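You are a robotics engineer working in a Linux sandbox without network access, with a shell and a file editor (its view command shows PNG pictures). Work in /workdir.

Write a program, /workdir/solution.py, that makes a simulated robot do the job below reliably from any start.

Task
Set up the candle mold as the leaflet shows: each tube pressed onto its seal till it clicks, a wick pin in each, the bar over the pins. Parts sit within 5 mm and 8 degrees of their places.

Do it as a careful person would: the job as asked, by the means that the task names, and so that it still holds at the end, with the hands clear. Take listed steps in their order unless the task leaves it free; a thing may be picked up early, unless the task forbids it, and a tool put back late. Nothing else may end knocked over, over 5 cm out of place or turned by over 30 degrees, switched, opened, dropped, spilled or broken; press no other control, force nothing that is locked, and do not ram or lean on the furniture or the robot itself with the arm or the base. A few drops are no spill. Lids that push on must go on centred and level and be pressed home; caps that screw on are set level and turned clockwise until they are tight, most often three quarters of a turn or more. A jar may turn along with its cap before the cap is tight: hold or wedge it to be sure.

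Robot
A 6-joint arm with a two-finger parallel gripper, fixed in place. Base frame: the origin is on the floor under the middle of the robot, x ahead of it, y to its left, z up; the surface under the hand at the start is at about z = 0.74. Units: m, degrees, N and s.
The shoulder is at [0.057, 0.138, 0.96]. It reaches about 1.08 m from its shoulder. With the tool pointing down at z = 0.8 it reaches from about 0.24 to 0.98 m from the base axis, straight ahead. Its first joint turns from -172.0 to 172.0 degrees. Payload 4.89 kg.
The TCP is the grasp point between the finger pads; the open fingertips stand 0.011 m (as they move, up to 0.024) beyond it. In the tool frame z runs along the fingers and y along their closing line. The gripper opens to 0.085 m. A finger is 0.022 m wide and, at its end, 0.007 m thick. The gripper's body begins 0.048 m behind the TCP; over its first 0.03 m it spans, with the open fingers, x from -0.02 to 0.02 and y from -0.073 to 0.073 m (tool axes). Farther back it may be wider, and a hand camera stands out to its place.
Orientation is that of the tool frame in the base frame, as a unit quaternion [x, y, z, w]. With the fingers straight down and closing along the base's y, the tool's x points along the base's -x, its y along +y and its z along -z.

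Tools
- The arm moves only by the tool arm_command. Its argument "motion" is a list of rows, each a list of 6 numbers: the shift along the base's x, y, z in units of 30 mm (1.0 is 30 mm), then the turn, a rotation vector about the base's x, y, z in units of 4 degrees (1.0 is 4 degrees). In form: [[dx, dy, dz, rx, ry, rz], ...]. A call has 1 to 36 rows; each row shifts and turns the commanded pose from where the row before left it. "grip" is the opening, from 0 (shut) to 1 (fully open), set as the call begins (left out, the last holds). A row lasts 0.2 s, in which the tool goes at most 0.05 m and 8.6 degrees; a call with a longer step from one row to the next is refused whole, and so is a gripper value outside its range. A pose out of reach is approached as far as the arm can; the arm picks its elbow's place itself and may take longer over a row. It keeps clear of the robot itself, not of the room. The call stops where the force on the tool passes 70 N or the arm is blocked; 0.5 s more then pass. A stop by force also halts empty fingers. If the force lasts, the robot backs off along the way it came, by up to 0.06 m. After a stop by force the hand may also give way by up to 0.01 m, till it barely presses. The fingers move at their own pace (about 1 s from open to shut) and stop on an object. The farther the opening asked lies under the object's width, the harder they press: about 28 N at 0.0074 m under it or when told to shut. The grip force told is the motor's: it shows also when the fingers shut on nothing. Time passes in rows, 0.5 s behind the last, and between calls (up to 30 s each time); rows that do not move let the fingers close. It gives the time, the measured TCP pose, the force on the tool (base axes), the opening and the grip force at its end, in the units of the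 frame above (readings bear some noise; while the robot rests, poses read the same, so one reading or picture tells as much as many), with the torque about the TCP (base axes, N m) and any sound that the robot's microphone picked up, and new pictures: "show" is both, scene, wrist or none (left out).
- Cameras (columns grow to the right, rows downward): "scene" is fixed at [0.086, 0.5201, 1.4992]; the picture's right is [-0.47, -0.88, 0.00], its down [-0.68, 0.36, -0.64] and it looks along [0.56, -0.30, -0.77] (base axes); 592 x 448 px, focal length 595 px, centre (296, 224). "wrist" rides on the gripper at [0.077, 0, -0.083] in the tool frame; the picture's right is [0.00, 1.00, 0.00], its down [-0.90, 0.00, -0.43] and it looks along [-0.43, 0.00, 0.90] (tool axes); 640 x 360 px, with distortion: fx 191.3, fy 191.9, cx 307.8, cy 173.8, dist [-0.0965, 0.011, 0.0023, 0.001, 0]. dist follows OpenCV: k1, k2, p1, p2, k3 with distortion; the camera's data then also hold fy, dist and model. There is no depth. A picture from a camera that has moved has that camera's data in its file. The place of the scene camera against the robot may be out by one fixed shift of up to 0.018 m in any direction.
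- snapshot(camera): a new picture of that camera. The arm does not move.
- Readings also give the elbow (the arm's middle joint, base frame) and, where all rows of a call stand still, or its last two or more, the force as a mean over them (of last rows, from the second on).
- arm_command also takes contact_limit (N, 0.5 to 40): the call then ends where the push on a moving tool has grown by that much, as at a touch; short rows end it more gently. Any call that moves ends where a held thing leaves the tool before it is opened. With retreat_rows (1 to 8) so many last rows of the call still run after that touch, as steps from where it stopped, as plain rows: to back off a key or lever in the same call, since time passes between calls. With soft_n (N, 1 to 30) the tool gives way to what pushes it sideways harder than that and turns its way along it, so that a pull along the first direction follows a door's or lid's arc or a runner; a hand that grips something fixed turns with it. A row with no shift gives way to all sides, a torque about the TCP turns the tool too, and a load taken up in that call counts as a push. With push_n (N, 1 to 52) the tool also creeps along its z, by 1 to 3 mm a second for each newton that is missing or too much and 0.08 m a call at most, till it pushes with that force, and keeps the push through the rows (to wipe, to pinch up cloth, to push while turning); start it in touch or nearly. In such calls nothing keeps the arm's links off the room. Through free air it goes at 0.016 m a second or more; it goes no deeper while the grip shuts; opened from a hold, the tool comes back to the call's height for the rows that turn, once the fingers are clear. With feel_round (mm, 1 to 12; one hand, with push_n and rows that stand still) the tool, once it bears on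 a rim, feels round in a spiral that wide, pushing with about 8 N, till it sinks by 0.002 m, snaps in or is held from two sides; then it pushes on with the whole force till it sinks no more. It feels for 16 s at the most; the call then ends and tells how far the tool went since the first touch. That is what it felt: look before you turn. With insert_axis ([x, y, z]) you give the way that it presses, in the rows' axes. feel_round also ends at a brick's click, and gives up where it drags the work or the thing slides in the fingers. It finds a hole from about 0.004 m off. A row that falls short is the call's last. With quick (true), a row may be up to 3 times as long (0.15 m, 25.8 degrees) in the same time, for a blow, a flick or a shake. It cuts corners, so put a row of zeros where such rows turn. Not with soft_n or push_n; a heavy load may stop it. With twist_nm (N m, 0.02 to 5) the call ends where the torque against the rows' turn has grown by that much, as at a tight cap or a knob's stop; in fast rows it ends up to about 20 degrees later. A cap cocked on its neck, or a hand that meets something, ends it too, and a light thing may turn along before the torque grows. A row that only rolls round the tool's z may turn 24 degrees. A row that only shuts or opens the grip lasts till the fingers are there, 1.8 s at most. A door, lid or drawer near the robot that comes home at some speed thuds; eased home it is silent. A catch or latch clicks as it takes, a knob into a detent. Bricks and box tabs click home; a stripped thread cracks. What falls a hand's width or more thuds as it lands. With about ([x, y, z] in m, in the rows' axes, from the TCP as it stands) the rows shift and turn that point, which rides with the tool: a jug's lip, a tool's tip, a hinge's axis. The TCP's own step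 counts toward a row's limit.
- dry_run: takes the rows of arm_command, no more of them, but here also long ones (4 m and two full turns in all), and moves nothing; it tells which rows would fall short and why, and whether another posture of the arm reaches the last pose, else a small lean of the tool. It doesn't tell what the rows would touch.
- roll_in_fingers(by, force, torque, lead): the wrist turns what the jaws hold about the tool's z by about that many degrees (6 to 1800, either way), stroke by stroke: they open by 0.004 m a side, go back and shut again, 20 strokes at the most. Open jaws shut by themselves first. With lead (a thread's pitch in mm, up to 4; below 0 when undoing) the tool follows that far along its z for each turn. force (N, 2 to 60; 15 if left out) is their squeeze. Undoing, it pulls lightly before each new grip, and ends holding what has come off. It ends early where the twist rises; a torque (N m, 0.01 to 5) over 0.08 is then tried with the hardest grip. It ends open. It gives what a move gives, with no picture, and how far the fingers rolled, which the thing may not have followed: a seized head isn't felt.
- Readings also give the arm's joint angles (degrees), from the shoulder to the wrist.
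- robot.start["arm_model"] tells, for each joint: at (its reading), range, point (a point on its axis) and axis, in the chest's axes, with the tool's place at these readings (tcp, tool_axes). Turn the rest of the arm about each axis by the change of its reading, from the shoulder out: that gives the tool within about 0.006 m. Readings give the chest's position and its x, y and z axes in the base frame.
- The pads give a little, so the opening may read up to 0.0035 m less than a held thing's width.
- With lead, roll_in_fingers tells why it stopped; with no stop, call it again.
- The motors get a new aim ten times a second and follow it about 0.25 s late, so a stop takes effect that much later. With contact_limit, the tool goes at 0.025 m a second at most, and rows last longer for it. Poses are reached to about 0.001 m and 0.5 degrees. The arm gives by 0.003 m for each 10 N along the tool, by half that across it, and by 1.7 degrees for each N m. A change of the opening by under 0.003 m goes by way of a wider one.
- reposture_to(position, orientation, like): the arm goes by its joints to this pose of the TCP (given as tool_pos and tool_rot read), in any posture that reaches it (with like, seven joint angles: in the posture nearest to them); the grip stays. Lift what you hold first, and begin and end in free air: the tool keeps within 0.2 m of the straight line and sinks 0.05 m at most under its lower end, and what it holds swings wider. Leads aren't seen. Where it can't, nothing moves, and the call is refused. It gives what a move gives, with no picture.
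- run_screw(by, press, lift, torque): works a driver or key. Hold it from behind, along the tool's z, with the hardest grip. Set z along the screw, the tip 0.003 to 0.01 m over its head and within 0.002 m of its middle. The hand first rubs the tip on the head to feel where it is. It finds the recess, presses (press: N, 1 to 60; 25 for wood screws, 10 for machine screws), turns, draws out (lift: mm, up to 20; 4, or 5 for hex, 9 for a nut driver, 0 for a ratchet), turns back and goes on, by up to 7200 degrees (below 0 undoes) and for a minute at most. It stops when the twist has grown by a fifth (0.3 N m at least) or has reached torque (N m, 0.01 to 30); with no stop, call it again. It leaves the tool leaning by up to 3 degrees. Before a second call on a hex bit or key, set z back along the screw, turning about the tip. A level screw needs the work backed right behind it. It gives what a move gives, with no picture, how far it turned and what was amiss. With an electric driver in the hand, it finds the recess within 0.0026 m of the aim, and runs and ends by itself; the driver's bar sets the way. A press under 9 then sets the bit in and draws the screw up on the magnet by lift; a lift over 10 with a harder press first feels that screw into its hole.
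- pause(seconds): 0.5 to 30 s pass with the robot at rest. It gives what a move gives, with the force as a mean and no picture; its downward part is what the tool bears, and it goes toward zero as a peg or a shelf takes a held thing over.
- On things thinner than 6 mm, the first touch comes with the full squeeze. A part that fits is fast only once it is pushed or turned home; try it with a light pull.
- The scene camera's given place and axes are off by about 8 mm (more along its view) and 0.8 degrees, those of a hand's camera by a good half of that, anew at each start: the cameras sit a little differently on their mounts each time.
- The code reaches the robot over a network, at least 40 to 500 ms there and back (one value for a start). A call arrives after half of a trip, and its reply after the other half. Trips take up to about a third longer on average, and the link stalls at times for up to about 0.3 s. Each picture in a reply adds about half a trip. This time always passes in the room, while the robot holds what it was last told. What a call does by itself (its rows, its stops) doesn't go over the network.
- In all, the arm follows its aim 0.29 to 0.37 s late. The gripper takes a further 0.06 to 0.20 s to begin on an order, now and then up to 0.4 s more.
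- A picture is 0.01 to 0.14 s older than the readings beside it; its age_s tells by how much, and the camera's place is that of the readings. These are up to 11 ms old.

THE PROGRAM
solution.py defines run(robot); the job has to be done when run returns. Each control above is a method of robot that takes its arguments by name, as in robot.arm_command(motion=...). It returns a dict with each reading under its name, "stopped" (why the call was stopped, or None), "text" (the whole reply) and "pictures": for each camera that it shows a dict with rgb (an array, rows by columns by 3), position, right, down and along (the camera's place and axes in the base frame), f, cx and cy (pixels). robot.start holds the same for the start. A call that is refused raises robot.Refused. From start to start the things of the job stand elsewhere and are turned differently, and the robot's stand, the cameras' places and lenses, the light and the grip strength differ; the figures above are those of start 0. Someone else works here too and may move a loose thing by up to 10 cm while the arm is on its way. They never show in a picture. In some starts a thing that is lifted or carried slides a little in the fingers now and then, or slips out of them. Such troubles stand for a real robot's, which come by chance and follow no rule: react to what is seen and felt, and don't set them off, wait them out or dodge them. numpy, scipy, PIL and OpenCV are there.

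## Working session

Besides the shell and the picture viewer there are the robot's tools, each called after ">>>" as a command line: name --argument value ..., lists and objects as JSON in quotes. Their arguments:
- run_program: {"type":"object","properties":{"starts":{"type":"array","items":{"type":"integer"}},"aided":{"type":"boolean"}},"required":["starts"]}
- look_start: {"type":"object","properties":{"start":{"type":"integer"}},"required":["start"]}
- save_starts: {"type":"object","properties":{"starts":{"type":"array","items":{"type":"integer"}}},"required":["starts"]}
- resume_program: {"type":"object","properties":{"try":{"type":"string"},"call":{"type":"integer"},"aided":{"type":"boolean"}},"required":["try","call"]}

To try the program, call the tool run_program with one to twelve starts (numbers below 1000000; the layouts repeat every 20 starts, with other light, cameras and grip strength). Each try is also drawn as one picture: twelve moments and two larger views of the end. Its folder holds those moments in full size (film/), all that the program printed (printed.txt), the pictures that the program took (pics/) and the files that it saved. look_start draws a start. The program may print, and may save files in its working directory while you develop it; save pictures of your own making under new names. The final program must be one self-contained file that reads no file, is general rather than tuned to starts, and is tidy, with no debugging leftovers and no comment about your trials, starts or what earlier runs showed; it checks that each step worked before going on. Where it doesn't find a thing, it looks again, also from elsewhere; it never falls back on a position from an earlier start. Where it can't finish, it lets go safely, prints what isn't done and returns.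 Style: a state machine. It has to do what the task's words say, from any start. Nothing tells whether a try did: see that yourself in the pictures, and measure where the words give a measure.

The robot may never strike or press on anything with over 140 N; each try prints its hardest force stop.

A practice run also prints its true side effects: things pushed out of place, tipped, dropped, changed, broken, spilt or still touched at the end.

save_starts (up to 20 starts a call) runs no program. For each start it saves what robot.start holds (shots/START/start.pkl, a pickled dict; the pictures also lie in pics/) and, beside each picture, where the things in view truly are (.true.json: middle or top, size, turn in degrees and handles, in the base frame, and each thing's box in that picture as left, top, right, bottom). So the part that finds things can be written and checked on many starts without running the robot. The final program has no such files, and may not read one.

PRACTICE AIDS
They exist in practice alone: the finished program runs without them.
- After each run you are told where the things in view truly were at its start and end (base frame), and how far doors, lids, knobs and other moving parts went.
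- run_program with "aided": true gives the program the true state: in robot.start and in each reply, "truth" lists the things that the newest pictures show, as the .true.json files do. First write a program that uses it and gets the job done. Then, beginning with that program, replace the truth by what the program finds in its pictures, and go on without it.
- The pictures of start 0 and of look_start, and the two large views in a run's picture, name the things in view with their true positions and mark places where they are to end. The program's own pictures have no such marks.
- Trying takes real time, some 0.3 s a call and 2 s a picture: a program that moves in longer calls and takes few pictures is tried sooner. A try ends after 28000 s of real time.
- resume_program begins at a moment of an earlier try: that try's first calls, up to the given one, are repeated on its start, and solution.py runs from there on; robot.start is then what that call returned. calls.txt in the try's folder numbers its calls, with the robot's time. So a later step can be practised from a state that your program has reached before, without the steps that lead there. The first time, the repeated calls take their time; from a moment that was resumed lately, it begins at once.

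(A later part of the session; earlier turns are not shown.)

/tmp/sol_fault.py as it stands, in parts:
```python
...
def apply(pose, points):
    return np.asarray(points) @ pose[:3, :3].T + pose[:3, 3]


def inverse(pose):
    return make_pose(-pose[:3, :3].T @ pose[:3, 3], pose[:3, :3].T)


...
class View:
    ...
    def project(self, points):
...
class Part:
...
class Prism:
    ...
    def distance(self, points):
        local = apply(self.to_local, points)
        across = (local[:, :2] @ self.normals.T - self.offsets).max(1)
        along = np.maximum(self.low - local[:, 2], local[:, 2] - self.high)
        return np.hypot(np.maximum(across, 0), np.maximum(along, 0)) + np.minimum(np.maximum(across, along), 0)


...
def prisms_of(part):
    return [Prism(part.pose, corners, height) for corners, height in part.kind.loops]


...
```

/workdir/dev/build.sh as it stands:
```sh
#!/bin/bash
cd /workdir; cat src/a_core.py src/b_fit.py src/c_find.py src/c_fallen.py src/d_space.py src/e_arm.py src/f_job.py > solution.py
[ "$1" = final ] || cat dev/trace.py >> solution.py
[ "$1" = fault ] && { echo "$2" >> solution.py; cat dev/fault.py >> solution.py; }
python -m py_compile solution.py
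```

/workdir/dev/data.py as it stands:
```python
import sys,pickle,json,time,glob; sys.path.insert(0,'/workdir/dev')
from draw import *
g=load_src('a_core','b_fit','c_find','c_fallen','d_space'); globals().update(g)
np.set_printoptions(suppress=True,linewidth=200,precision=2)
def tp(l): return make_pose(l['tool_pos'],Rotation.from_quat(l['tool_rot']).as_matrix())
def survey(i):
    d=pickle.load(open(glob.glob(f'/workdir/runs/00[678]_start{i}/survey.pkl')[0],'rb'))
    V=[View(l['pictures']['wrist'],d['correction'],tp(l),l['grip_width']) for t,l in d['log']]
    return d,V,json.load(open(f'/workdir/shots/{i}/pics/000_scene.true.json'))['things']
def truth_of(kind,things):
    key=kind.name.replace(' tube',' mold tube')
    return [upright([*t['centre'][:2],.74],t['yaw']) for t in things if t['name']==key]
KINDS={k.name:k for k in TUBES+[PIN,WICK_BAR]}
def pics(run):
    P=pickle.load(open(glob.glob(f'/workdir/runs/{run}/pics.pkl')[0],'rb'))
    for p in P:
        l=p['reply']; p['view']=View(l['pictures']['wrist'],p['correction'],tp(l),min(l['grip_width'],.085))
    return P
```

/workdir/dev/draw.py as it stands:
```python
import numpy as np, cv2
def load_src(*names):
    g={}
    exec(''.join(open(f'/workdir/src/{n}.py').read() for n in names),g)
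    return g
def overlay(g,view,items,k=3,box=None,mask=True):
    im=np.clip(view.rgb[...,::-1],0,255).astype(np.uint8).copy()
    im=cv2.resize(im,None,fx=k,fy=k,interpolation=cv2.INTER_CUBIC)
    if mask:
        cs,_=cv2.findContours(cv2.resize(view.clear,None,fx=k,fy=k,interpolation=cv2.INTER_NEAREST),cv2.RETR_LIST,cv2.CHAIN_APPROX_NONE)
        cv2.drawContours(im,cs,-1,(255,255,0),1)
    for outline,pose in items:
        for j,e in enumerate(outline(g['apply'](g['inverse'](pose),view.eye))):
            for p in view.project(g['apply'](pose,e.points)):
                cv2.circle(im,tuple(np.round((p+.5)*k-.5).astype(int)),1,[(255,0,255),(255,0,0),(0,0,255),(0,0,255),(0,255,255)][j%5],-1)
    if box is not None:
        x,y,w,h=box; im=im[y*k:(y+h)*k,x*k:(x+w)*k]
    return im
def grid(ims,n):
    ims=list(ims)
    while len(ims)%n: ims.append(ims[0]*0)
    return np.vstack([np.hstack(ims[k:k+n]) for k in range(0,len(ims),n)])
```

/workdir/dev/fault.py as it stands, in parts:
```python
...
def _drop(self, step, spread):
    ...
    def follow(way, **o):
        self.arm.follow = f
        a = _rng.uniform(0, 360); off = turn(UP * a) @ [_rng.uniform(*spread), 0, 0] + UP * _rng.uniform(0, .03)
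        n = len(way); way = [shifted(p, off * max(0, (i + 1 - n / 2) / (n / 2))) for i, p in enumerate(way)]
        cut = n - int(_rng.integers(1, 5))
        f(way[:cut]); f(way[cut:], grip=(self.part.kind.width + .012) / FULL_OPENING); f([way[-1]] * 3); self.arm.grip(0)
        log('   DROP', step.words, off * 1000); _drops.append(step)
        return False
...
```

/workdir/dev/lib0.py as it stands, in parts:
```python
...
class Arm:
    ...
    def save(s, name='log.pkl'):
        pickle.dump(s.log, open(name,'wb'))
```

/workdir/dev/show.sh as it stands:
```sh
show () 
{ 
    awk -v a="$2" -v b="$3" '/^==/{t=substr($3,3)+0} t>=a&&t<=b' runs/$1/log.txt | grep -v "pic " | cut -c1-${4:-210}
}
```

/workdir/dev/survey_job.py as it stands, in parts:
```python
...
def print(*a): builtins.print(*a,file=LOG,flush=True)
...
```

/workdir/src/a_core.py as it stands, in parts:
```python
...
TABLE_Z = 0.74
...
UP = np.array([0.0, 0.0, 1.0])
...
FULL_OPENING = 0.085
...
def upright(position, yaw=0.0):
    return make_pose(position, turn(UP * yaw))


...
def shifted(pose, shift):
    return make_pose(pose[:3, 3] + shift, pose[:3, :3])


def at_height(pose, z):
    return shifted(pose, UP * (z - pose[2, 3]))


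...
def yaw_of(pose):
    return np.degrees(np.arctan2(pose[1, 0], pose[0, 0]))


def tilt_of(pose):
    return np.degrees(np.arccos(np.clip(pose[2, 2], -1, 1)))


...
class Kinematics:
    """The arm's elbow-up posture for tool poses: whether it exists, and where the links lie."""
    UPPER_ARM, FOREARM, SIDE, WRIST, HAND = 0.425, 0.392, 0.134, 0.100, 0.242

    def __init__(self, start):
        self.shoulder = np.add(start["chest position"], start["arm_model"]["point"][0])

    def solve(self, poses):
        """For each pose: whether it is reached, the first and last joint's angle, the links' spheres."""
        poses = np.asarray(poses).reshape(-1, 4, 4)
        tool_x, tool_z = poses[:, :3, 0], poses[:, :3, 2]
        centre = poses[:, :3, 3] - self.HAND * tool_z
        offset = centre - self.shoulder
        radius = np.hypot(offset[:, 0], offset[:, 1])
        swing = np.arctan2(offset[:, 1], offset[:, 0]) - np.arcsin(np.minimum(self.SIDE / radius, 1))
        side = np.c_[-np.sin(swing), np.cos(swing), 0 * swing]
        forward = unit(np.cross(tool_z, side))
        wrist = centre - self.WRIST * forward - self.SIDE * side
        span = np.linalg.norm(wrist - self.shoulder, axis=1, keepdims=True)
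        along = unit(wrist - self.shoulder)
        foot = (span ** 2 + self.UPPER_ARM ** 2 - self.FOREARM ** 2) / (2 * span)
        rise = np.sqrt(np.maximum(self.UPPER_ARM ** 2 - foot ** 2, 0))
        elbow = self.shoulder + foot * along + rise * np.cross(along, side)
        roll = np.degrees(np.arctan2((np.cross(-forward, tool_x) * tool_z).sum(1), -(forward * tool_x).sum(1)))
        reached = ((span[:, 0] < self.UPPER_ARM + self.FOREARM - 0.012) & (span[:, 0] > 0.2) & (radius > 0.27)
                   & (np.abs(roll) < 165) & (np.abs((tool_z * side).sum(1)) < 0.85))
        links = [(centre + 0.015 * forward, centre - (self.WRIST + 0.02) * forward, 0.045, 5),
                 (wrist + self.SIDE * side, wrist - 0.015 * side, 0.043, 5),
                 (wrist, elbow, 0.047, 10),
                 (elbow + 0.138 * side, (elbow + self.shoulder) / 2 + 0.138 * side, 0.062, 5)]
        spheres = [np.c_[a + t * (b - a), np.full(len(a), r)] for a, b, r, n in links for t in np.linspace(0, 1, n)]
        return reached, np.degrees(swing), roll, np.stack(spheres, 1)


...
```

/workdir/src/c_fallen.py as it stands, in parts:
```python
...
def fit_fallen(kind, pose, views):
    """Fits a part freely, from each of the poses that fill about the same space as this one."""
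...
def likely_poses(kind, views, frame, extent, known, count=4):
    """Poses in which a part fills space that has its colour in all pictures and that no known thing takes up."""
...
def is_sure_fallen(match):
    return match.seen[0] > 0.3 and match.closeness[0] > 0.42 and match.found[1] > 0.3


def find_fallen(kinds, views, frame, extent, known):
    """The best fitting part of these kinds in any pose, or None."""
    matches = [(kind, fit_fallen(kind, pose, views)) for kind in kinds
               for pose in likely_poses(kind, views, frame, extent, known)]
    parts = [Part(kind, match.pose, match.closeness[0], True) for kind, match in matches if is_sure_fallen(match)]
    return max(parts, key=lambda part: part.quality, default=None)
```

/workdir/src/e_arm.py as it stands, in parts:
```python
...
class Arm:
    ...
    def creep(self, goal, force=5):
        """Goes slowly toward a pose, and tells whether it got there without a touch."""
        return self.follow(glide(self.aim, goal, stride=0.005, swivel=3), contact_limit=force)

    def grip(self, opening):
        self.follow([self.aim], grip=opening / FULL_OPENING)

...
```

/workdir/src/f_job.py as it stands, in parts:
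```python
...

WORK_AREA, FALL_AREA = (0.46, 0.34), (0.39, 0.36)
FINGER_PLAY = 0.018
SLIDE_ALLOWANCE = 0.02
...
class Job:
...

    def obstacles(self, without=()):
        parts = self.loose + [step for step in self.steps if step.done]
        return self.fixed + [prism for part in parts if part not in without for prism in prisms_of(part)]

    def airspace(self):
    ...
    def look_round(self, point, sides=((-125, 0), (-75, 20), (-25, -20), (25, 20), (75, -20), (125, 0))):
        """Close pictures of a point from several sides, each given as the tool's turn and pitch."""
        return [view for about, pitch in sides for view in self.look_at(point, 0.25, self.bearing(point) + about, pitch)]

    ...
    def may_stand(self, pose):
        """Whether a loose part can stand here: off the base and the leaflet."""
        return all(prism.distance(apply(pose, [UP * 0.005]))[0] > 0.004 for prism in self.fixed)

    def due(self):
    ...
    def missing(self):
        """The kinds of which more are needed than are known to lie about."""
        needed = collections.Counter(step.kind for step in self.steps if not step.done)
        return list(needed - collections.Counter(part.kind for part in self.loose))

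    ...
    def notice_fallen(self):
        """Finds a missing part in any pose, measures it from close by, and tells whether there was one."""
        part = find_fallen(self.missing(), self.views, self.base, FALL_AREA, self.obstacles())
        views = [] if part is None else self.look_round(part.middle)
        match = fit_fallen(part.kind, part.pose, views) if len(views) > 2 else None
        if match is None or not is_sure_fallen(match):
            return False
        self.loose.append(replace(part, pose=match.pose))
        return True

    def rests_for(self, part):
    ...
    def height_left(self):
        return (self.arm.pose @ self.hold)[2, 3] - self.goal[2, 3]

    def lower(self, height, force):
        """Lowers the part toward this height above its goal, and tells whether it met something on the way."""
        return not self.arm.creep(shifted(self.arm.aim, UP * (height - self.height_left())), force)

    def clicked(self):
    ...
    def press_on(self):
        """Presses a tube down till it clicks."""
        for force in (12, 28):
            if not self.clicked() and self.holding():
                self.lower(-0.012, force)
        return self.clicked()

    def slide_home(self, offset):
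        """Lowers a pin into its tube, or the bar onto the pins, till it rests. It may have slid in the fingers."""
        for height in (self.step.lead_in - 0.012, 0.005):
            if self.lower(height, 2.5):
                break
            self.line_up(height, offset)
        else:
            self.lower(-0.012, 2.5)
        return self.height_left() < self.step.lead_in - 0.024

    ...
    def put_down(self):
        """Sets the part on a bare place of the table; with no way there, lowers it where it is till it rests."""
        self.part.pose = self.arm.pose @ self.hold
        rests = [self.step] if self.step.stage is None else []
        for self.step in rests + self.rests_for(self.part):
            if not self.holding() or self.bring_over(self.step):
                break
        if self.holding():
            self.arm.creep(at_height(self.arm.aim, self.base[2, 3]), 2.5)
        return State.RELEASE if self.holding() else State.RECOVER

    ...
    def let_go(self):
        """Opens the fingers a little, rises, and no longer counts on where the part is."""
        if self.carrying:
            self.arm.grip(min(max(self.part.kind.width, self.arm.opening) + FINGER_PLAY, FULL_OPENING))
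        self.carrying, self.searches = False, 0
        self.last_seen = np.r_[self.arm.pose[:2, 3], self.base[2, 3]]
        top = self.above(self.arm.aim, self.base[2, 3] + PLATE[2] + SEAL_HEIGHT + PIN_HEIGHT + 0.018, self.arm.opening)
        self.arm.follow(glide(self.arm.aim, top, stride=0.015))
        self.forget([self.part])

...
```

View /workdir/v/a.png

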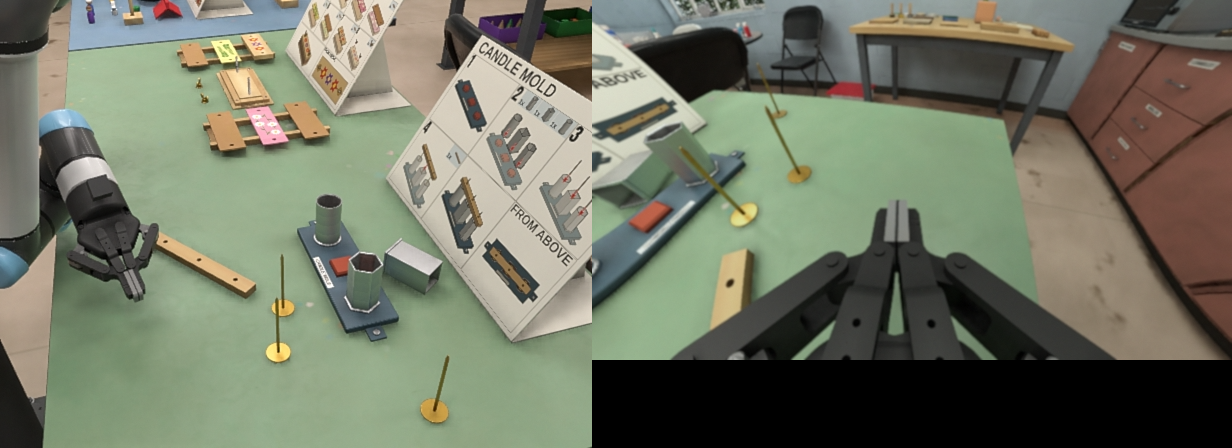

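```bash
cd /workdir; source dev/show.sh; show 015_start15 537 1460 170 | grep -v "true \[" | grep -v "grip': 1.0" | grep -v "== choose"
```

```text
== recover t=537.0 cpu=70 a wick pin in the square tube
     #243 1 {'grip': 0.2588235294117647} [640.7 294.6 955.5] err [ 0.6 -0.1 -0.8] F [-0.1, -0.6, 0.5] g 0.0221  
== search t=539.2 cpu=70 a wick pin in the square tube
   notice -> [wick bar [740.8  84.1 738.5] y-44.8 t0.0, wick pin [792.9 299.8 738.5] y-45.0 t0.0]
== search t=553.1 cpu=74 a wick pin in the square tube
   notice -> [wick bar [740.6  84.2 738.5] y-44.6 t0.0, wick pin [792.7 299.8 738.5] y-45.0 t0.0]
   in place [659.3 302.2 758.5] y-45.0 t0.0 seen [83.] found [5.] [-1.1  0.7]
   is_in_place -> False
   in place [711.1 250.  758.5] y-45.0 t0.0 seen [100.] found [19.] [-2.3  1.5]
   is_in_place -> False
   fallen [731.8 338.  755.4] y-92.5 t91.9 seen [89. 99.] found [63. 54.] [47. 44.]
   fallen [792.8 300.1 739.5] y-167.7 t0.3 seen [89. 89.] found [ 76. 100.] [70. 99.]
   fallen [792.5 300.  739.2] y-167.7 t0.3 seen [100. 100.] found [99. 71.] [85. 69.]
   notice_fallen -> True
   rests_for -> [wick pin [504.9 202.4 738.5] y-45.0 t0.0, wick pin [504.7 202.6 738.6] y-167.7 t0.3]
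   plan -> [5.0764, [792.8 299.5 838.2] y-47.7 t179.7]
== approach t=670.4 cpu=104 the wick pin on the table
   plan -> [5.0764, [792.8 299.5 838.2] y-47.7 t179.7]
   plan -> [5.0764, [792.8 299.5 838.2] y-47.7 t179.7]
== grip t=674.9 cpu=107 the wick pin on the table
     #279 1 {'grip': 0.2588235294117647} [791.3 302.9 877.8] err [-1.5  3.4 -0.4] F [0.5, -0.3, -1.0] g 0.0222  
     #284 10 {'contact_limit': 5} [792.8 299.1 836.9] err [-0.  -0.4 -1.3] F [0.4, 0.2, -0.9] g 0.0222  
     #286 1 {'grip': 0.0} [792.8 299.3 838.3] err [-0.  -0.2  0.1] F [0.9, -0.4, -0.1] g 0.0043  
     #287 5 {} [792.8 299.1 851. ] err [-0.  -0.4  0.8] F [-0.1, -0.8, 0.1] g 0.0043  
== put_down t=688.7 cpu=107 the wick pin on the table
   rests_for -> [wick pin [504.9 202.4 738.5] y-45.0 t0.0, wick pin [504.8 202.5 738.6] y-167.7 t0.2]
     #288 31 {} [505.4 200.8 868.1] err [ 0.5 -1.3  0.5] F [-0.6, -0.3, 0.1] g 0.0043  
   bring_over -> True
     #289 28 {'contact_limit': 2.5} [505.6 202.  853.9] err [  0.7  -0.1 115.4] F [-0.2, 0.0, -0.3] g 0.0043  stopped in row 6: the force on the tool changed by as much a
== release t=697.9 cpu=107 the wick pin on the table
     #290 1 {'grip': 0.26235294117647057} [504.7 201.9 854.1] err [-0.9 -0.1  0.2] F [-0.2, -0.9, 0.9] g 0.0219  
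     #291 6 {} [505.4 202.  907.6] err [-0.4 -0.2  1.7] F [-0.8, 0.6, -0.2] g 0.0219  
== search t=701.1 cpu=107 the wick pin on the table
   notice -> [wick bar [740.6  84.2 738.5] y-44.7 t0.0, wick pin [505.4 201.8 738.5] y-45.0 t0.0]
   plan -> [0.0108, [792.7 299.8 837.5] y-120.0 t180.0]
   plan -> [0.0208, [505.4 201.8 837.5] y-135.0 t180.0]
== approach t=713.9 cpu=112 a wick pin in the square tube
   plan -> [0.0108, [792.7 299.8 837.5] y-120.0 t180.0]
   notice -> []
== search t=722.1 cpu=114 a wick pin in the square tube
   notice -> [wick bar [740.6  83.9 738.5] y-44.8 t0.0, wick pin [505.3 201.6 738.5] y-45.0 t0.0]
== search t=737.5 cpu=119 a wick pin in the square tube
   notice -> [wick bar [741.   84.1 738.5] y-44.7 t0.0, wick pin [505.3 201.6 738.5] y-45.0 t0.0]
   in place [659.4 298.  758.5] y-45.0 t0.0 seen [83.] found [25.] [-1.  -3.4]
   is_in_place -> False
   in place [712.1 247.4 758.5] y-45.0 t0.0 seen [100.] found [17.] [-1.4 -1.1]
   is_in_place -> False
   fallen [731.2 337.7 756.3] y-95.9 t91.4 seen [100.  88.] found [75. 65.] [57. 52.]
   fallen [513.1 203.3 745.2] y-65.7 t67.4 seen [79. 33.] found [50. 43.] [31. 39.]
   fallen [731.3 337.6 756.5] y-98.0 t93.2 seen [100. 100.] found [61. 61.] [46. 46.]
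   notice_fallen -> True
   rests_for -> [wick pin [589.8  61.  738.5] y-45.0 t0.0, wick pin [641.5  56.4 755.3] y-98.0 t93.2]
   plan -> [inf, None]
   plan -> [11.1820, [694.9 351.3 774.2] y175.0 t151.9]
== approach t=840.8 cpu=137 the wick pin on the table
   plan -> [11.1820, [694.9 351.3 774.2] y175.0 t151.9]
   plan -> [10.6356, [694.9 351.3 774.2] y175.0 t151.9]
== grip t=852.5 cpu=140 the wick pin on the table
     #332 1 {'grip': 0.2588235294117647} [703.4 415.  902.9] err [ 0.6 -3.2  1.4] F [-0.4, 0.8, -0.8] g 0.0216  
     #333 9 {} [698.2 369.2 814. ] err [ 0.9 -2.6  0.9] F [0.1, 0.4, 0.3] g 0.0216  
     #335 11 {'contact_limit': 5} [695.6 350.1 775. ] err [ 0.7 -1.2  0.8] F [0.4, -0.4, -0.4] g 0.0216  
     #338 1 {'grip': 0.0} [695.  351.2 774.2] err [ 0.1 -0.1 -0. ] F [-0.8, -0.5, 1.4] g 0.0043  
     #339 5 {} [694.8 351.2 786.8] err [-0.1 -0.1  0.6] F [-0.7, -0.7, -1.0] g 0.0043  
== put_down t=867.3 cpu=140 the wick pin on the table
   rests_for -> [wick pin [589.8  61.  738.5] y-45.0 t0.0, wick pin [641.5  56.5 755.3] y-98.0 t93.3]
     #340 29 {} [604.7  70.9 803.7] err [-0.5  0.9  0.7] F [-0.2, 0.8, -0.4] g 0.0043  
   bring_over -> True
     #341 15 {'contact_limit': 2.5} [605.2  69.4 773.6] err [-0.  -0.6 35.1] F [0.4, -0.2, -0.3] g 0.0041  stopped in row 9: the force on the tool changed by as much as w
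== release t=876.7 cpu=140 the wick pin on the table
     #342 1 {'grip': 0.25999999999999995} [605.2  69.4 773.7] err [0.  0.  0.1] F [-0.5, -0.8, -0.1] g 0.0221  
     #343 13 {} [613.7 143.  911.6] err [-0.2  1.5 -0.1] F [0.4, -0.3, -0.5] g 0.0221  
== search t=881.3 cpu=140 the wick pin on the table
   notice -> [wick bar [740.7  83.9 738.5] y-44.8 t0.0, wick pin [505.3 201.8 738.5] y-45.0 t0.0]
== search t=894.9 cpu=144 the wick pin on the table
   notice -> [wick bar [740.3  83.8 738.5] y-44.8 t0.0, wick pin [504.7 202.2 738.5] y-45.0 t0.0]
   in place [660.  301.9 758.5] y-45.0 t0.0 seen [50.] found [4.] [-0.4  0.5]
   is_in_place -> False
   in place [713.7 248.3 758.5] y-45.0 t0.0 seen [50.] found [4.] [ 0.3 -0.1]
   is_in_place -> False
   fallen [639.8  56.4 755.8] y86.5 t99.7 seen [98. 74.] found [69. 89.] [50. 79.]
   fallen [505.2 201.9 739.7] y69.9 t0.1 seen [94. 76.] found [99. 96.] [87. 96.]
   fallen [505.2 201.9 739. ] y69.9 t0.2 seen [100. 100.] found [99. 70.] [89. 69.]
   notice_fallen -> True
   rests_for -> [wick pin [476.7  60.9 738.5] y-45.0 t0.0, wick pin [476.6  61.1 738.6] y69.9 t0.2]
   plan -> [5.1413, [505.4 201.5 838. ] y-35.1 t179.8]
== approach t=981.0 cpu=158 the wick pin on the table
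   plan -> [5.1413, [505.4 201.5 838. ] y-35.1 t179.8]
   plan -> [5.1038, [505.4 201.5 838. ] y-35.1 t179.8]
== grip t=985.2 cpu=160 the wick pin on the table
     #376 1 {'grip': 0.2588235294117647} [504.4 205.2 876. ] err [-0.9  3.7 -2. ] F [-0.4, 1.1, 0.7] g 0.0219  
     #380 10 {'contact_limit': 5} [505.3 201.8 838.8] err [-0.1  0.3  0.8] F [-0.6, 0.2, -0.2] g 0.0219  
     #381 1 {'grip': 0.0} [505.3 201.9 838.7] err [-0.1  0.4  0.7] F [-0.4, 0.6, -0.5] g 0.0046  
     #382 5 {} [505.5 201.7 850.4] err [0.1 0.2 0.4] F [0.1, -0.3, 0.4] g 0.0046  
== put_down t=996.5 cpu=160 the wick pin on the table
   rests_for -> [wick pin [476.7  60.9 738.5] y-45.0 t0.0, wick pin [476.6  61.1 738.6] y69.9 t0.2]
     #383 24 {} [475.2  60.3 869.1] err [-1.5 -1.   0.9] F [0.5, 0.8, -1.2] g 0.0046  
   bring_over -> True
     #384 28 {'contact_limit': 2.5} [476.1  61.8 838.9] err [ -0.6   0.5 100.4] F [0.2, 0.0, 1.1] g 0.0046  stopped in row 9: the force on the tool changed by as much as 
== release t=1004.8 cpu=160 the wick pin on the table
     #385 1 {'grip': 0.26588235294117646} [476.1  61.8 838.9] err [0. 0. 0.] F [0.0, 0.2, 0.3] g 0.0233  
     #386 7 {} [476.8  62.1 905.8] err [ 0.8  0.4 -1.1] F [0.1, 0.4, 0.2] g 0.0233  
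== search t=1008.3 cpu=160 the wick pin on the table
   notice -> [wick bar [740.8  84.  738.5] y-44.8 t0.0]
== search t=1020.6 cpu=164 the wick pin on the table
   notice -> [wick bar [740.1  83.7 738.5] y-44.9 t0.0, wick pin [475.8  61.6 738.5] y-45.0 t0.0]
   plan -> [0.0165, [504.7 202.2 837.5] y-45.0 t180.0]
   plan -> [0.0210, [475.8  61.6 837.5] y-75.0 t180.0]
== approach t=1058.7 cpu=169 a wick pin in the square tube
   plan -> [0.0165, [504.7 202.2 837.5] y-45.0 t180.0]
   notice -> [wick pin [475.9  61.6 738.5] y-45.0 t0.0]
== search t=1067.3 cpu=172 a wick pin in the square tube
   notice -> [wick bar [740.7  84.1 738.5] y-44.8 t0.0]
== search t=1084.3 cpu=176 a wick pin in the square tube
   notice -> [wick bar [740.3  84.  738.5] y-44.8 t0.0, wick pin [475.8  61.6 738.5] y-45.0 t0.0]
   in place [660.4 301.4 758.5] y-45.0 t0.0 seen [33.] found [0.] [0. 0.]
   is_in_place -> False
   in place [713.2 248.7 758.5] y-45.0 t0.0 seen [52.] found [8.] [-0.2  0.3]
   is_in_place -> False
   fallen [640.8  58.2 754.4] y-91.8 t99.9 seen [89. 67.] found [71. 93.] [57. 79.]
   fallen [475.9  61.6 739. ] y85.6 t0.1 seen [62. 58.] found [99. 81.] [87. 79.]
   fallen [475.7  61.7 739.2] y85.6 t0.2 seen [100. 100.] found [99. 61.] [90. 60.]
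   notice_fallen -> True
   rests_for -> [wick pin [504.9 202.4 738.5] y-45.0 t0.0, wick pin [504.8 202.5 738.6] y85.6 t0.2]
   plan -> [4.9956, [475.8  61.4 838.2] y-94.4 t179.8]
== approach t=1172.4 cpu=189 the wick pin on the table
   plan -> [4.9956, [475.8  61.4 838.2] y-94.4 t179.8]
   plan -> [4.9206, [475.8  61.4 838.2] y-94.4 t179.8]
== grip t=1176.8 cpu=191 the wick pin on the table
     #439 1 {'grip': 0.2588235294117647} [474.6  61.7 878.7] err [-1.2  0.3  0.5] F [0.2, 0.1, 0.1] g 0.0219  
     #443 10 {'contact_limit': 5} [475.9  61.9 837.7] err [ 0.1  0.5 -0.5] F [0.2, -0.4, -0.3] g 0.0219  
     #444 1 {'grip': 0.0} [475.9  61.9 837.6] err [ 0.1  0.5 -0.6] F [-0.2, 0.7, 0.1] g 0.0041  
     #445 5 {} [476.   61.9 850.1] err [ 0.2  0.5 -0.1] F [0.1, 0.0, -0.5] g 0.0041  
== put_down t=1188.1 cpu=191 the wick pin on the table
   rests_for -> [wick pin [504.9 202.4 738.5] y-45.0 t0.0, wick pin [505.  202.5 738.6] y85.6 t0.2]
     #446 24 {} [504.4 203.2 926.5] err [-0.4  0.3 59.5] F [1.4, 0.8, -0.5] g 0.0 thud stopped in row 22: the held thing left the tool; the commanded pose is now the meas
   bring_over -> False
== recover t=1193.2 cpu=192 the wick pin on the table
     #447 1 {'grip': 0.2588235294117647} [503.5 202.9 926.6] err [-0.9 -0.3  0.1] F [-0.4, 0.1, 0.6] g 0.022  
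== search t=1195.5 cpu=192 the wick pin on the table
   notice -> [wick bar [740.6  84.  738.5] y-44.7 t0.0, wick pin [501.1 202.6 738.5] y-45.0 t0.0]
== search t=1207.4 cpu=196 the wick pin on the table
   notice -> [wick bar [740.3  83.9 738.5] y-44.8 t0.0, wick pin [501.1 202.5 738.5] y-45.0 t0.0]
   in place [660.4 301.4 758.5] y-45.0 t0.0 seen [33.] found [0.] [0. 0.]
   is_in_place -> False
   in place [714.4 245.7 758.5] y-45.0 t0.0 seen [50.] found [4.] [ 1.  -2.7]
   is_in_place -> False
   fallen [641.1  57.9 754.1] y-93.8 t99.9 seen [89. 66.] found [70. 95.] [56. 81.]
   fallen [639.7  56.1 755.7] y-94.9 t99.6 seen [100. 100.] found [ 67. 100.] [50. 86.]
   notice_fallen -> True
   rests_for -> [wick pin [589.8   4.4 738.5] y-45.0 t0.0, wick pin [640.9  -0.1 757.8] y-94.9 t99.6]
   plan -> [3.6554, [590.2  60.1 764.7] y174.2 t137.4]
== approach t=1294.5 cpu=207 the wick pin on the table
   plan -> [3.6554, [590.2  60.1 764.7] y174.2 t137.4]
   plan -> [3.3058, [590.2  60.1 764.7] y174.2 t137.4]
== grip t=1301.9 cpu=208 the wick pin on the table
     #481 1 {'grip': 0.2588235294117647} [586.1  58.7 881.5] err [-3.9  0.8 -3.1] F [0.2, -0.3, 0.4] g 0.0219  
     #482 8 {} [585.8  59.6 805.3] err [-4.3  0.3 -3.4] F [-0.4, -1.2, 0.0] g 0.0219  
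     #486 11 {'contact_limit': 5} [589.9  60.5 765.3] err [-0.3  0.4  0.6] F [0.8, -0.9, 1.8] g 0.0219  
     #487 1 {'grip': 0.0} [589.7  60.2 765.2] err [-0.5  0.1  0.5] F [-0.4, -0.7, 2.3] g 0.0041  
     #488 5 {} [590.3  60.3 776.1] err [ 0.1  0.2 -0.6] F [-0.4, 0.5, -0.2] g 0.0041  
== put_down t=1314.9 cpu=208 the wick pin on the table
   rests_for -> [wick pin [589.8   4.4 738.5] y-45.0 t0.0, wick pin [640.9   0.  757.6] y-94.7 t99.5]
     #489 29 {} [607.4   5.2 815.9] err [-0.1  0.7 -0.5] F [-0.5, -0.9, -0.4] g 0.0041  
   bring_over -> True
     #490 18 {'contact_limit': 2.5} [608.3   5.1 790.4] err [ 0.8  0.6 51.9] F [0.0, 0.3, 0.5] g 0.0041  stopped in row 8: the force on the tool changed by as much as was
== release t=1324.1 cpu=208 the wick pin on the table
     #491 1 {'grip': 0.25999999999999995} [608.3   6.  790.3] err [ 0.   0.9 -0.1] F [-0.6, -0.3, -0.4] g 0.022  
     #492 10 {} [607.9   3.9 902.1] err [-0.4 -1.6 -0.3] F [-0.2, -0.3, 0.2] g 0.022  
== search t=1328.1 cpu=208 the wick pin on the table
   notice -> [wick bar [740.6  84.  738.5] y-44.8 t0.0, wick pin [501.1 202.5 738.5] y-45.0 t0.0]
== search t=1341.2 cpu=212 the wick pin on the table
   notice -> [wick bar [740.3  83.7 738.5] y-44.8 t0.0, wick pin [500.4 202.9 738.5] y-45.0 t0.0, wick pin [590.1   5.7 738.5] y-45.0 t0.0]
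   plan -> [0.0161, [500.4 202.9 837.5] y-45.0 t180.0]
   plan -> [0.0155, [590.1   5.7 837.5] y-75.0 t180.0]
== approach t=1379.7 cpu=217 a wick pin in the square tube
   plan -> [0.0155, [590.1   5.7 837.5] y-75.0 t180.0]
   notice -> [wick bar [740.8  83.9 738.5] y-44.9 t0.0, wick pin [500.5 203.7 738.5] y-45.0 t0.0, wick pin [590.1   6.  738.5] y-45.0 t0.0]
   plan -> [0.0021, [590.1   6.  837.5] y-75.0 t180.0]
== grip t=1386.7 cpu=219 a wick pin in the square tube
     #513 1 {'grip': 0.2588235294117647} [589.    4.8 878.3] err [-1.1 -0.9  0.8] F [0.5, 0.0, 0.1] g 0.0226  
   fit [589.9   6.  738.5] y-45.0 t0.0 seen [100. 100.] found [97. 94.]
     #518 11 {'contact_limit': 5} [590.3   5.6 836.5] err [ 0.4 -0.4 -1. ] F [0.2, -0.2, -0.1] g 0.0226  
   fit [590.    5.8 738.5] y-45.0 t0.0 seen [100. 100.] found [ 97. 100.]
     #520 1 {'grip': 0.0} [590.3   5.6 836.5] err [ 0.3 -0.2 -1. ] F [0.1, -0.3, 0.5] g 0.0045  
   fit [589.4   5.7 738.5] y-45.0 t0.0 seen [100. 100.] found [ 97. 100.]
     #522 5 {} [590.2   5.9 849.2] err [ 0.2  0.1 -0.3] F [-0.5, 0.1, 0.2] g 0.0045  
== carry t=1402.5 cpu=219 a wick pin in the square tube
   held [-0.4  0.8 46. ] -> (array([-0.3,  0.8, 46.3]), array([ 0. ,  0.1, -0. ]))  [100.  94.] found [ 97. 100.]
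     #524 26 {} [661.  302.1 953.2] err [-0.2  0.2 -0.6] F [-0.7, -0.3, -0.2] g 0.0045  
   bring_over -> True
== seat t=1409.5 cpu=219 a wick pin in the square tube
   held [-0.3  0.8 46.3] -> (array([-0.3,  0.2, 46.1]), array([ 0.2, -0. ,  0. ]))  [100. 100.] found [94. 94.]
     #526 5 {'contact_limit': 5} [661.4 302.3 939.5] err [ 0.5  0.7 -0.1] F [-0.5, -0.9, -0.4] g 0.0045  
   held [-0.3  0.2 46.1] -> (array([-0.3,  0.3, 45.7]), array([ 0., -0., -0.]))  [100.  94.] found [ 91. 100.]
     #530 5 {'contact_limit': 5} [661.  301.2 927.1] err [-0.  -0.5 -1.1] F [0.8, -0.3, 0.8] g 0.0045  
     #533 6 {'contact_limit': 2.5} [661.3 301.9 911.3] err [ 0.3  0.2 -0. ] F [-0.5, 0.1, 0.6] g 0.0045  
     #534 13 {'contact_limit': 2.5} [661.4 302.  861.4] err [0.4 0.3 0.4] F [-0.6, -0.2, -0.3] g 0.0045  
     #535 6 {'contact_limit': 2.5} [661.7 301.9 856.7] err [ 0.7  0.2 12.8] F [0.0, 0.7, 0.2] g 0.0045  stopped in row 4: the force on the tool changed by as much as was 
== release t=1425.3 cpu=219 a wick pin in the square tube
     #536 1 {'grip': 0.2647058823529411} [661.7 301.9 856.7] err [0. 0. 0.] F [0.2, -0.3, 0.4] g 0.023  
     #537 6 {} [660.9 301.9 909.8] err [-1.  -0.2  1.1] F [0.0, 0.8, 1.1] g 0.023  
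   in place [660.5 301.5 758.5] y-45.0 t0.0 seen [100.] found [100.] [0.1 0.1]
   is_in_place -> True
   plan -> [0.0297, [500.5 203.7 837.5] y-45.0 t180.0]
== approach t=1429.5 cpu=219 a wick pin in the six-sided tube
   plan -> [0.0297, [500.5 203.7 837.5] y-45.0 t180.0]
   notice -> [wick pin [500.8 202.7 738.5] y-45.0 t0.0]
   plan -> [0.0028, [500.8 202.7 837.5] y-45.0 t180.0]
== grip t=1433.3 cpu=221 a wick pin in the six-sided tube
     #541 1 {'grip': 0.2588235294117647} [500.7 204.1 876.4] err [ 0.2  0.4 -1.1] F [-0.5, 0.0, -0.3] g 0.0223  
   fit [500.7 202.5 738.5] y-45.0 t0.0 seen [100. 100.] found [ 97. 100.]
     #546 11 {'contact_limit': 5} [500.7 202.7 838.1] err [0.  0.2 0.6] F [-1.2, -0.4, -0.2] g 0.0223  
   fit [501.  202.5 738.5] y-45.0 t0.0 seen [100. 100.] found [ 94. 100.]
     #548 1 {'contact_limit': 5} [500.7 202.8 838.3] err [-0.3  0.3  0.8] F [0.0, 0.4, -0.4] g 0.0223  
     #549 1 {'grip': 0.0} [500.7 202.8 838.2] err [-0.3  0.3  0.7] F [0.1, -0.6, -0.2] g 0.0045  
   fit [501.  202.5 738.5] y-45.0 t0.0 seen [100. 100.] found [ 97. 100.]
     #551 5 {} [499.9 203.1 849.9] err [-1.1  0.6  0.4] F [0.4, 0.8, -0.5] g 0.0045  
== carry t=1449.9 cpu=221 a wick pin in the six-sided tube
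   held [ 0.2 -0.  47.7] -> (array([-0.1,  0.6, 48.8]), array([-0. , -0.2,  0. ]))  [100. 100.] found [ 97. 100.]
     #553 22 {} [502.2 202.3 956.1] err [-211.4  -46.7   -0.3] F [-0.6, 0.2, -1.8] g 0.0  stopped in row 8: the held thing left the tool; the commanded pose is now the me
   bring_over -> False
== recover t=1453.0 cpu=221 a wick pin in the six-sided tube
     #554 1 {'grip': 0.2588235294117647} [502.7 202.4 956.2] err [0.5 0.1 0.1] F [-0.8, -0.5, -0.5] g 0.0218  
== search t=1455.5 cpu=221 a wick pin in the six-sided tube
   notice -> [wick bar [740.5  83.9 738.5] y-44.8 t0.0, wick pin [500.2 202.6 738.5] y-45.0 t0.0]
```

```bash
cd /workdir; cat > dev/t_area.py <<'E'
import sys; sys.path.insert(0,'dev')
from data import *
pts=[]
for i in range(20):
    d,V,T=survey(i); B=d['base'] if 'base' in d else None
    for t in T:
        if 'leaflet' in t['name']: continue
        p=apply(inverse(B),t['centre']); pts.append((t['name'],p[0],p[1]))
import collections
for n in sorted({p[0] for p in pts}):
    a=np.array([p[1:] for p in pts if p[0]==n]); print(n,len(a),a.min(0).round(3),a.max(0).round(3))
a=np.array([p[1:] for p in pts]); print(a[a[:,1]>0.05].round(2).tolist())
P=pics('015_start14')
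p=[p for p in P if p['call']==87][0]; v=p['view']
im=np.clip(v.rgb,0,255).astype(np.uint8).copy()
for c in ([.6578,.8239,.81],):
    cv2.circle(im,np.round(v.project(np.array(c))).astype(int),12,(255,0,255),1)
from PIL import Image
Image.fromarray(im).resize((1280,720)).save('v/a.png')
E
python dev/t_area.py
```

```text
corrugated card 13 [-0.48 -0.09] [-0.48  0.09]
daisy blotter 6 [-0.48 -0.  ] [-0.48  0.  ]
press bottom board 3 [-0.72 -0.  ] [-0.71  0.  ]
round mold tube 20 [-0.35 -0.2 ] [-0.01  0.12]
sheet rest 6 [-0.48 -0.  ] [-0.48  0.  ]
six-sided mold tube 20 [-0.34 -0.17] [0.06 0.16]
square mold tube 20 [-0.32 -0.2 ] [0.17 0.13]
wick bar 20 [-0.2  -0.23] [0.21 0.11]
wick pin 60 [-0.18 -0.22] [0.31 0.16]
wing nut 3 [-0.67 -0.11] [-0.67 -0.1 ]
[[-0.0, 0.09], [-0.07, 0.09], [-0.19, 0.09], [0.0, 0.1], [-0.16, 0.1], [0.11, 0.09], [0.05, 0.09], [0.26, 0.05], [-0.22, 0.06], [0.04, 0.1], [-0.48, 0.09], [0.2, 0.06], [-0.04, 0.11], [-0.3, 0.07], [-0.23, 0.12], [0.1, 0.1], [-0.14, 0.09], [0.14, 0.09], [-0.09, 0.11], [0.04, 0.11], [-0.48, 0.09], [-0.08, 0.09], [-0.32, 0.13], [-0.48, 0.09], [0.17, 0.08], [0.0, 0.08], [0.27, 0.16], [0.01, 0.08], [-0.13, 0.09], [-0.48, 0.09], [0.2, 0.07], [0.1, 0.07], [-0.27, 0.06], [0.08, 0.09], [-0.18, 0.08], [-0.28, 0.05], [-0.02, 0.09], [0.27, 0.1], [0.09, 0.1], [-0.17, 0.06], [0.01, 0.12], [0.3, 0.16], [0.06, 0.1], [-0.48, 0.09], [0.1, 0.09], [-0.05, 0.12], [-0.22, 0.07], [-0.18, 0.08], [0.14, 0.1], [0.06, 0.11], [-0.27, 0.07], [0.18, 0.07], [-0.35, 0.06], [-0.24, 0.16], [-0.48, 0.09]]
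```

View /workdir/v/a.png

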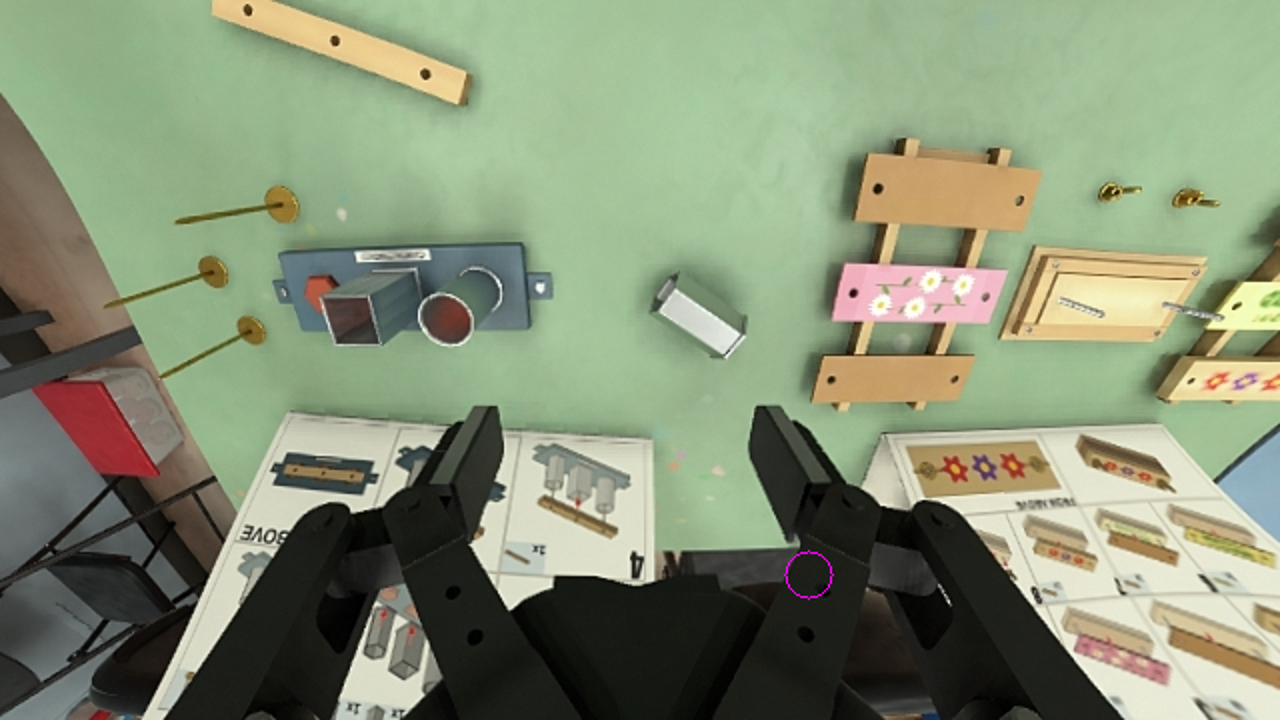

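```bash
cd /workdir; python - <<'E'
import re
def sub(f,a,b):
    s=open(f).read(); assert s.count(a)==1,(f,a,s.count(a)); open(f,'w').write(s.replace(a,b))
sub('src/a_core.py','''        spheres = [np.c_[a + t * (b - a), np.full(len(a), r)] for a, b, r, n in links for t in np.linspace(0, 1, n)]
        return reached, np.degrees(swing), roll, np.stack(spheres, 1)''','''        spheres = np.stack([np.c_[a + t * (b - a), np.full(len(a), r)]
                            for a, b, r, n in links for t in np.linspace(0, 1, n)], 1)
        reached &= (spheres[..., 2] - spheres[..., 3]).min(1) > TABLE_Z + self.HEADROOM
        return reached, np.degrees(swing), roll, spheres''')
sub('src/a_core.py','''0.134, 0.100, 0.242
''','''0.134, 0.100, 0.242
    HEADROOM = 0.06
''')
sub('src/a_core.py','''whether it exists, and where the links lie."""''','''whether it exists above the table, and where the links lie."""''')
sub('src/c_fallen.py','''def find_fallen(kinds, views, frame, extent, known):
    """The best fitting part of these kinds in any pose, or None."""
    matches = [(kind, fit_fallen(kind, pose, views)) for kind in kinds
               for pose in likely_poses(kind, views, frame, extent, known)]
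    parts = [Part(kind, match.pose, match.closeness[0], True) for kind, match in matches if is_sure_fallen(match)]
    return max(parts, key=lambda part: part.quality, default=None)''','''def find_fallen(kinds, views, frame, extent, known):
    """The parts of these kinds that show in any pose, the best fitting first."""
    matches = [(kind, fit_fallen(kind, pose, views)) for kind in kinds
               for pose in likely_poses(kind, views, frame, extent, known)]
    parts = [Part(kind, match.pose, match.closeness[0], True) for kind, match in matches if is_sure_fallen(match)]
    return sorted(parts, key=lambda part: -part.quality)''')
f='src/f_job.py'
sub(f,'''        part = find_fallen(self.missing(), self.views, self.base, FALL_AREA, self.obstacles())
        views = [] if part is None else self.look_round(part.middle)
        match = fit_fallen(part.kind, part.pose, views) if len(views) > 2 else None
        if match is None or not is_sure_fallen(match):
            return False
        self.loose.append(replace(part, pose=match.pose))
        return True
''','''        parts = [part for part in find_fallen(self.missing(), self.views, self.base, FALL_AREA, self.obstacles())
                 if all(np.linalg.norm(part.middle - other.middle) > 0.015 for other in self.known())]
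        for part in parts[:2]:
            views = self.look_round(part.middle)
            match = fit_fallen(part.kind, part.pose, views) if len(views) > 2 else None
            if match is not None and is_sure_fallen(match):
                standing = at_height(upright(match.pose[:3, 3], yaw_of(match.pose)), self.base[2, 3])
                stands = tilt_of(match.pose) < 2.5 and match.pose[2, 3] < standing[2, 3] + 0.003
                self.loose.append(Part(part.kind, standing if stands else match.pose, fallen=not stands))
                return True
        return False
''')
sub(f,'''    def obstacles(self, without=()):
        parts = self.loose + [step for step in self.steps if step.done]
        return self.fixed + [prism for part in parts if part not in without for prism in prisms_of(part)]
''','''    def known(self):
        return self.loose + [step for step in self.steps if step.done]

    def obstacles(self, without=()):
        return self.fixed + [prism for part in self.known() if part not in without for prism in prisms_of(part)]
''')
sub(f,'''        """Whether a loose part can stand here: off the base and the leaflet."""
        return all(prism.distance(apply(pose, [UP * 0.005]))[0] > 0.004 for prism in self.fixed)
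''','''        """Whether a loose part can stand here: off the base and the leaflet, and not at the table's far edge."""
        return ((inverse(self.base) @ pose)[1, 3] < FAR_EDGE
                and all(prism.distance(apply(pose, [UP * 0.005]))[0] > 0.004 for prism in self.fixed))
''')
sub(f,'''WORK_AREA, FALL_AREA = (0.46, 0.34), (0.39, 0.36)
''','''WORK_AREA, FALL_AREA, FAR_EDGE = (0.46, 0.34), (0.39, 0.36), 0.29
''')
sub(f,'''            self.arm.grip(min(max(self.part.kind.width, self.arm.opening) + FINGER_PLAY, FULL_OPENING))
        self.carrying, self.searches = False, 0
        self.last_seen = np.r_[self.arm.pose[:2, 3], self.base[2, 3]]
''','''            self.arm.grip(min(max(self.part.kind.width, self.arm.opening) + FINGER_PLAY, FULL_OPENING))
            self.last_seen = np.r_[self.arm.pose[:2, 3], self.base[2, 3]]
        self.carrying, self.searches = False, 0
''')
sub('src/e_arm.py','''    def grip(self, opening):''','''    def sink(self, z):
        """Goes gently down toward a height, and tells whether it came to rest on something: twice at one place."""
        for _ in range(5):
            before = self.pose[2, 3]
            if self.creep(at_height(self.aim, z), 2.5):
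                return False
            if before - self.pose[2, 3] < 0.002:
                break
        return True

    def grip(self, opening):''')
sub(f,'''    def lower(self, height, force):
        """Lowers the part toward this height above its goal, and tells whether it met something on the way."""
        return not self.arm.creep(shifted(self.arm.aim, UP * (height - self.height_left())), force)
''','''    def lower(self, height):
        """Lowers the part toward this height above its goal, and tells whether it met something on the way."""
        return self.arm.sink(self.arm.aim[2, 3] + height - self.height_left())
''')
sub(f,'''                self.lower(-0.012, force)
''','''                self.arm.creep(shifted(self.arm.aim, -UP * (self.height_left() + 0.012)), force)
''')
sub(f,'self.lower(height, 2.5)','self.lower(height)')
sub(f,'self.lower(-0.012, 2.5)','self.lower(-0.012)')
s=open(f).read(); s=s.replace('self.arm.creep(at_height(self.arm.aim, self.base[2, 3]), 2.5)','self.arm.sink(self.base[2, 3])'); open(f,'w').write(s)
sub('dev/fault.py','''        f(way[:cut]); f(way[cut:]''','''        if not f(way[:cut]): return False
        f(way[cut:]''')
E
dev/build.sh; python -c "import solution"; grep -n "find_fallen" dev/*.py | head
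```

```text
(no output)
```

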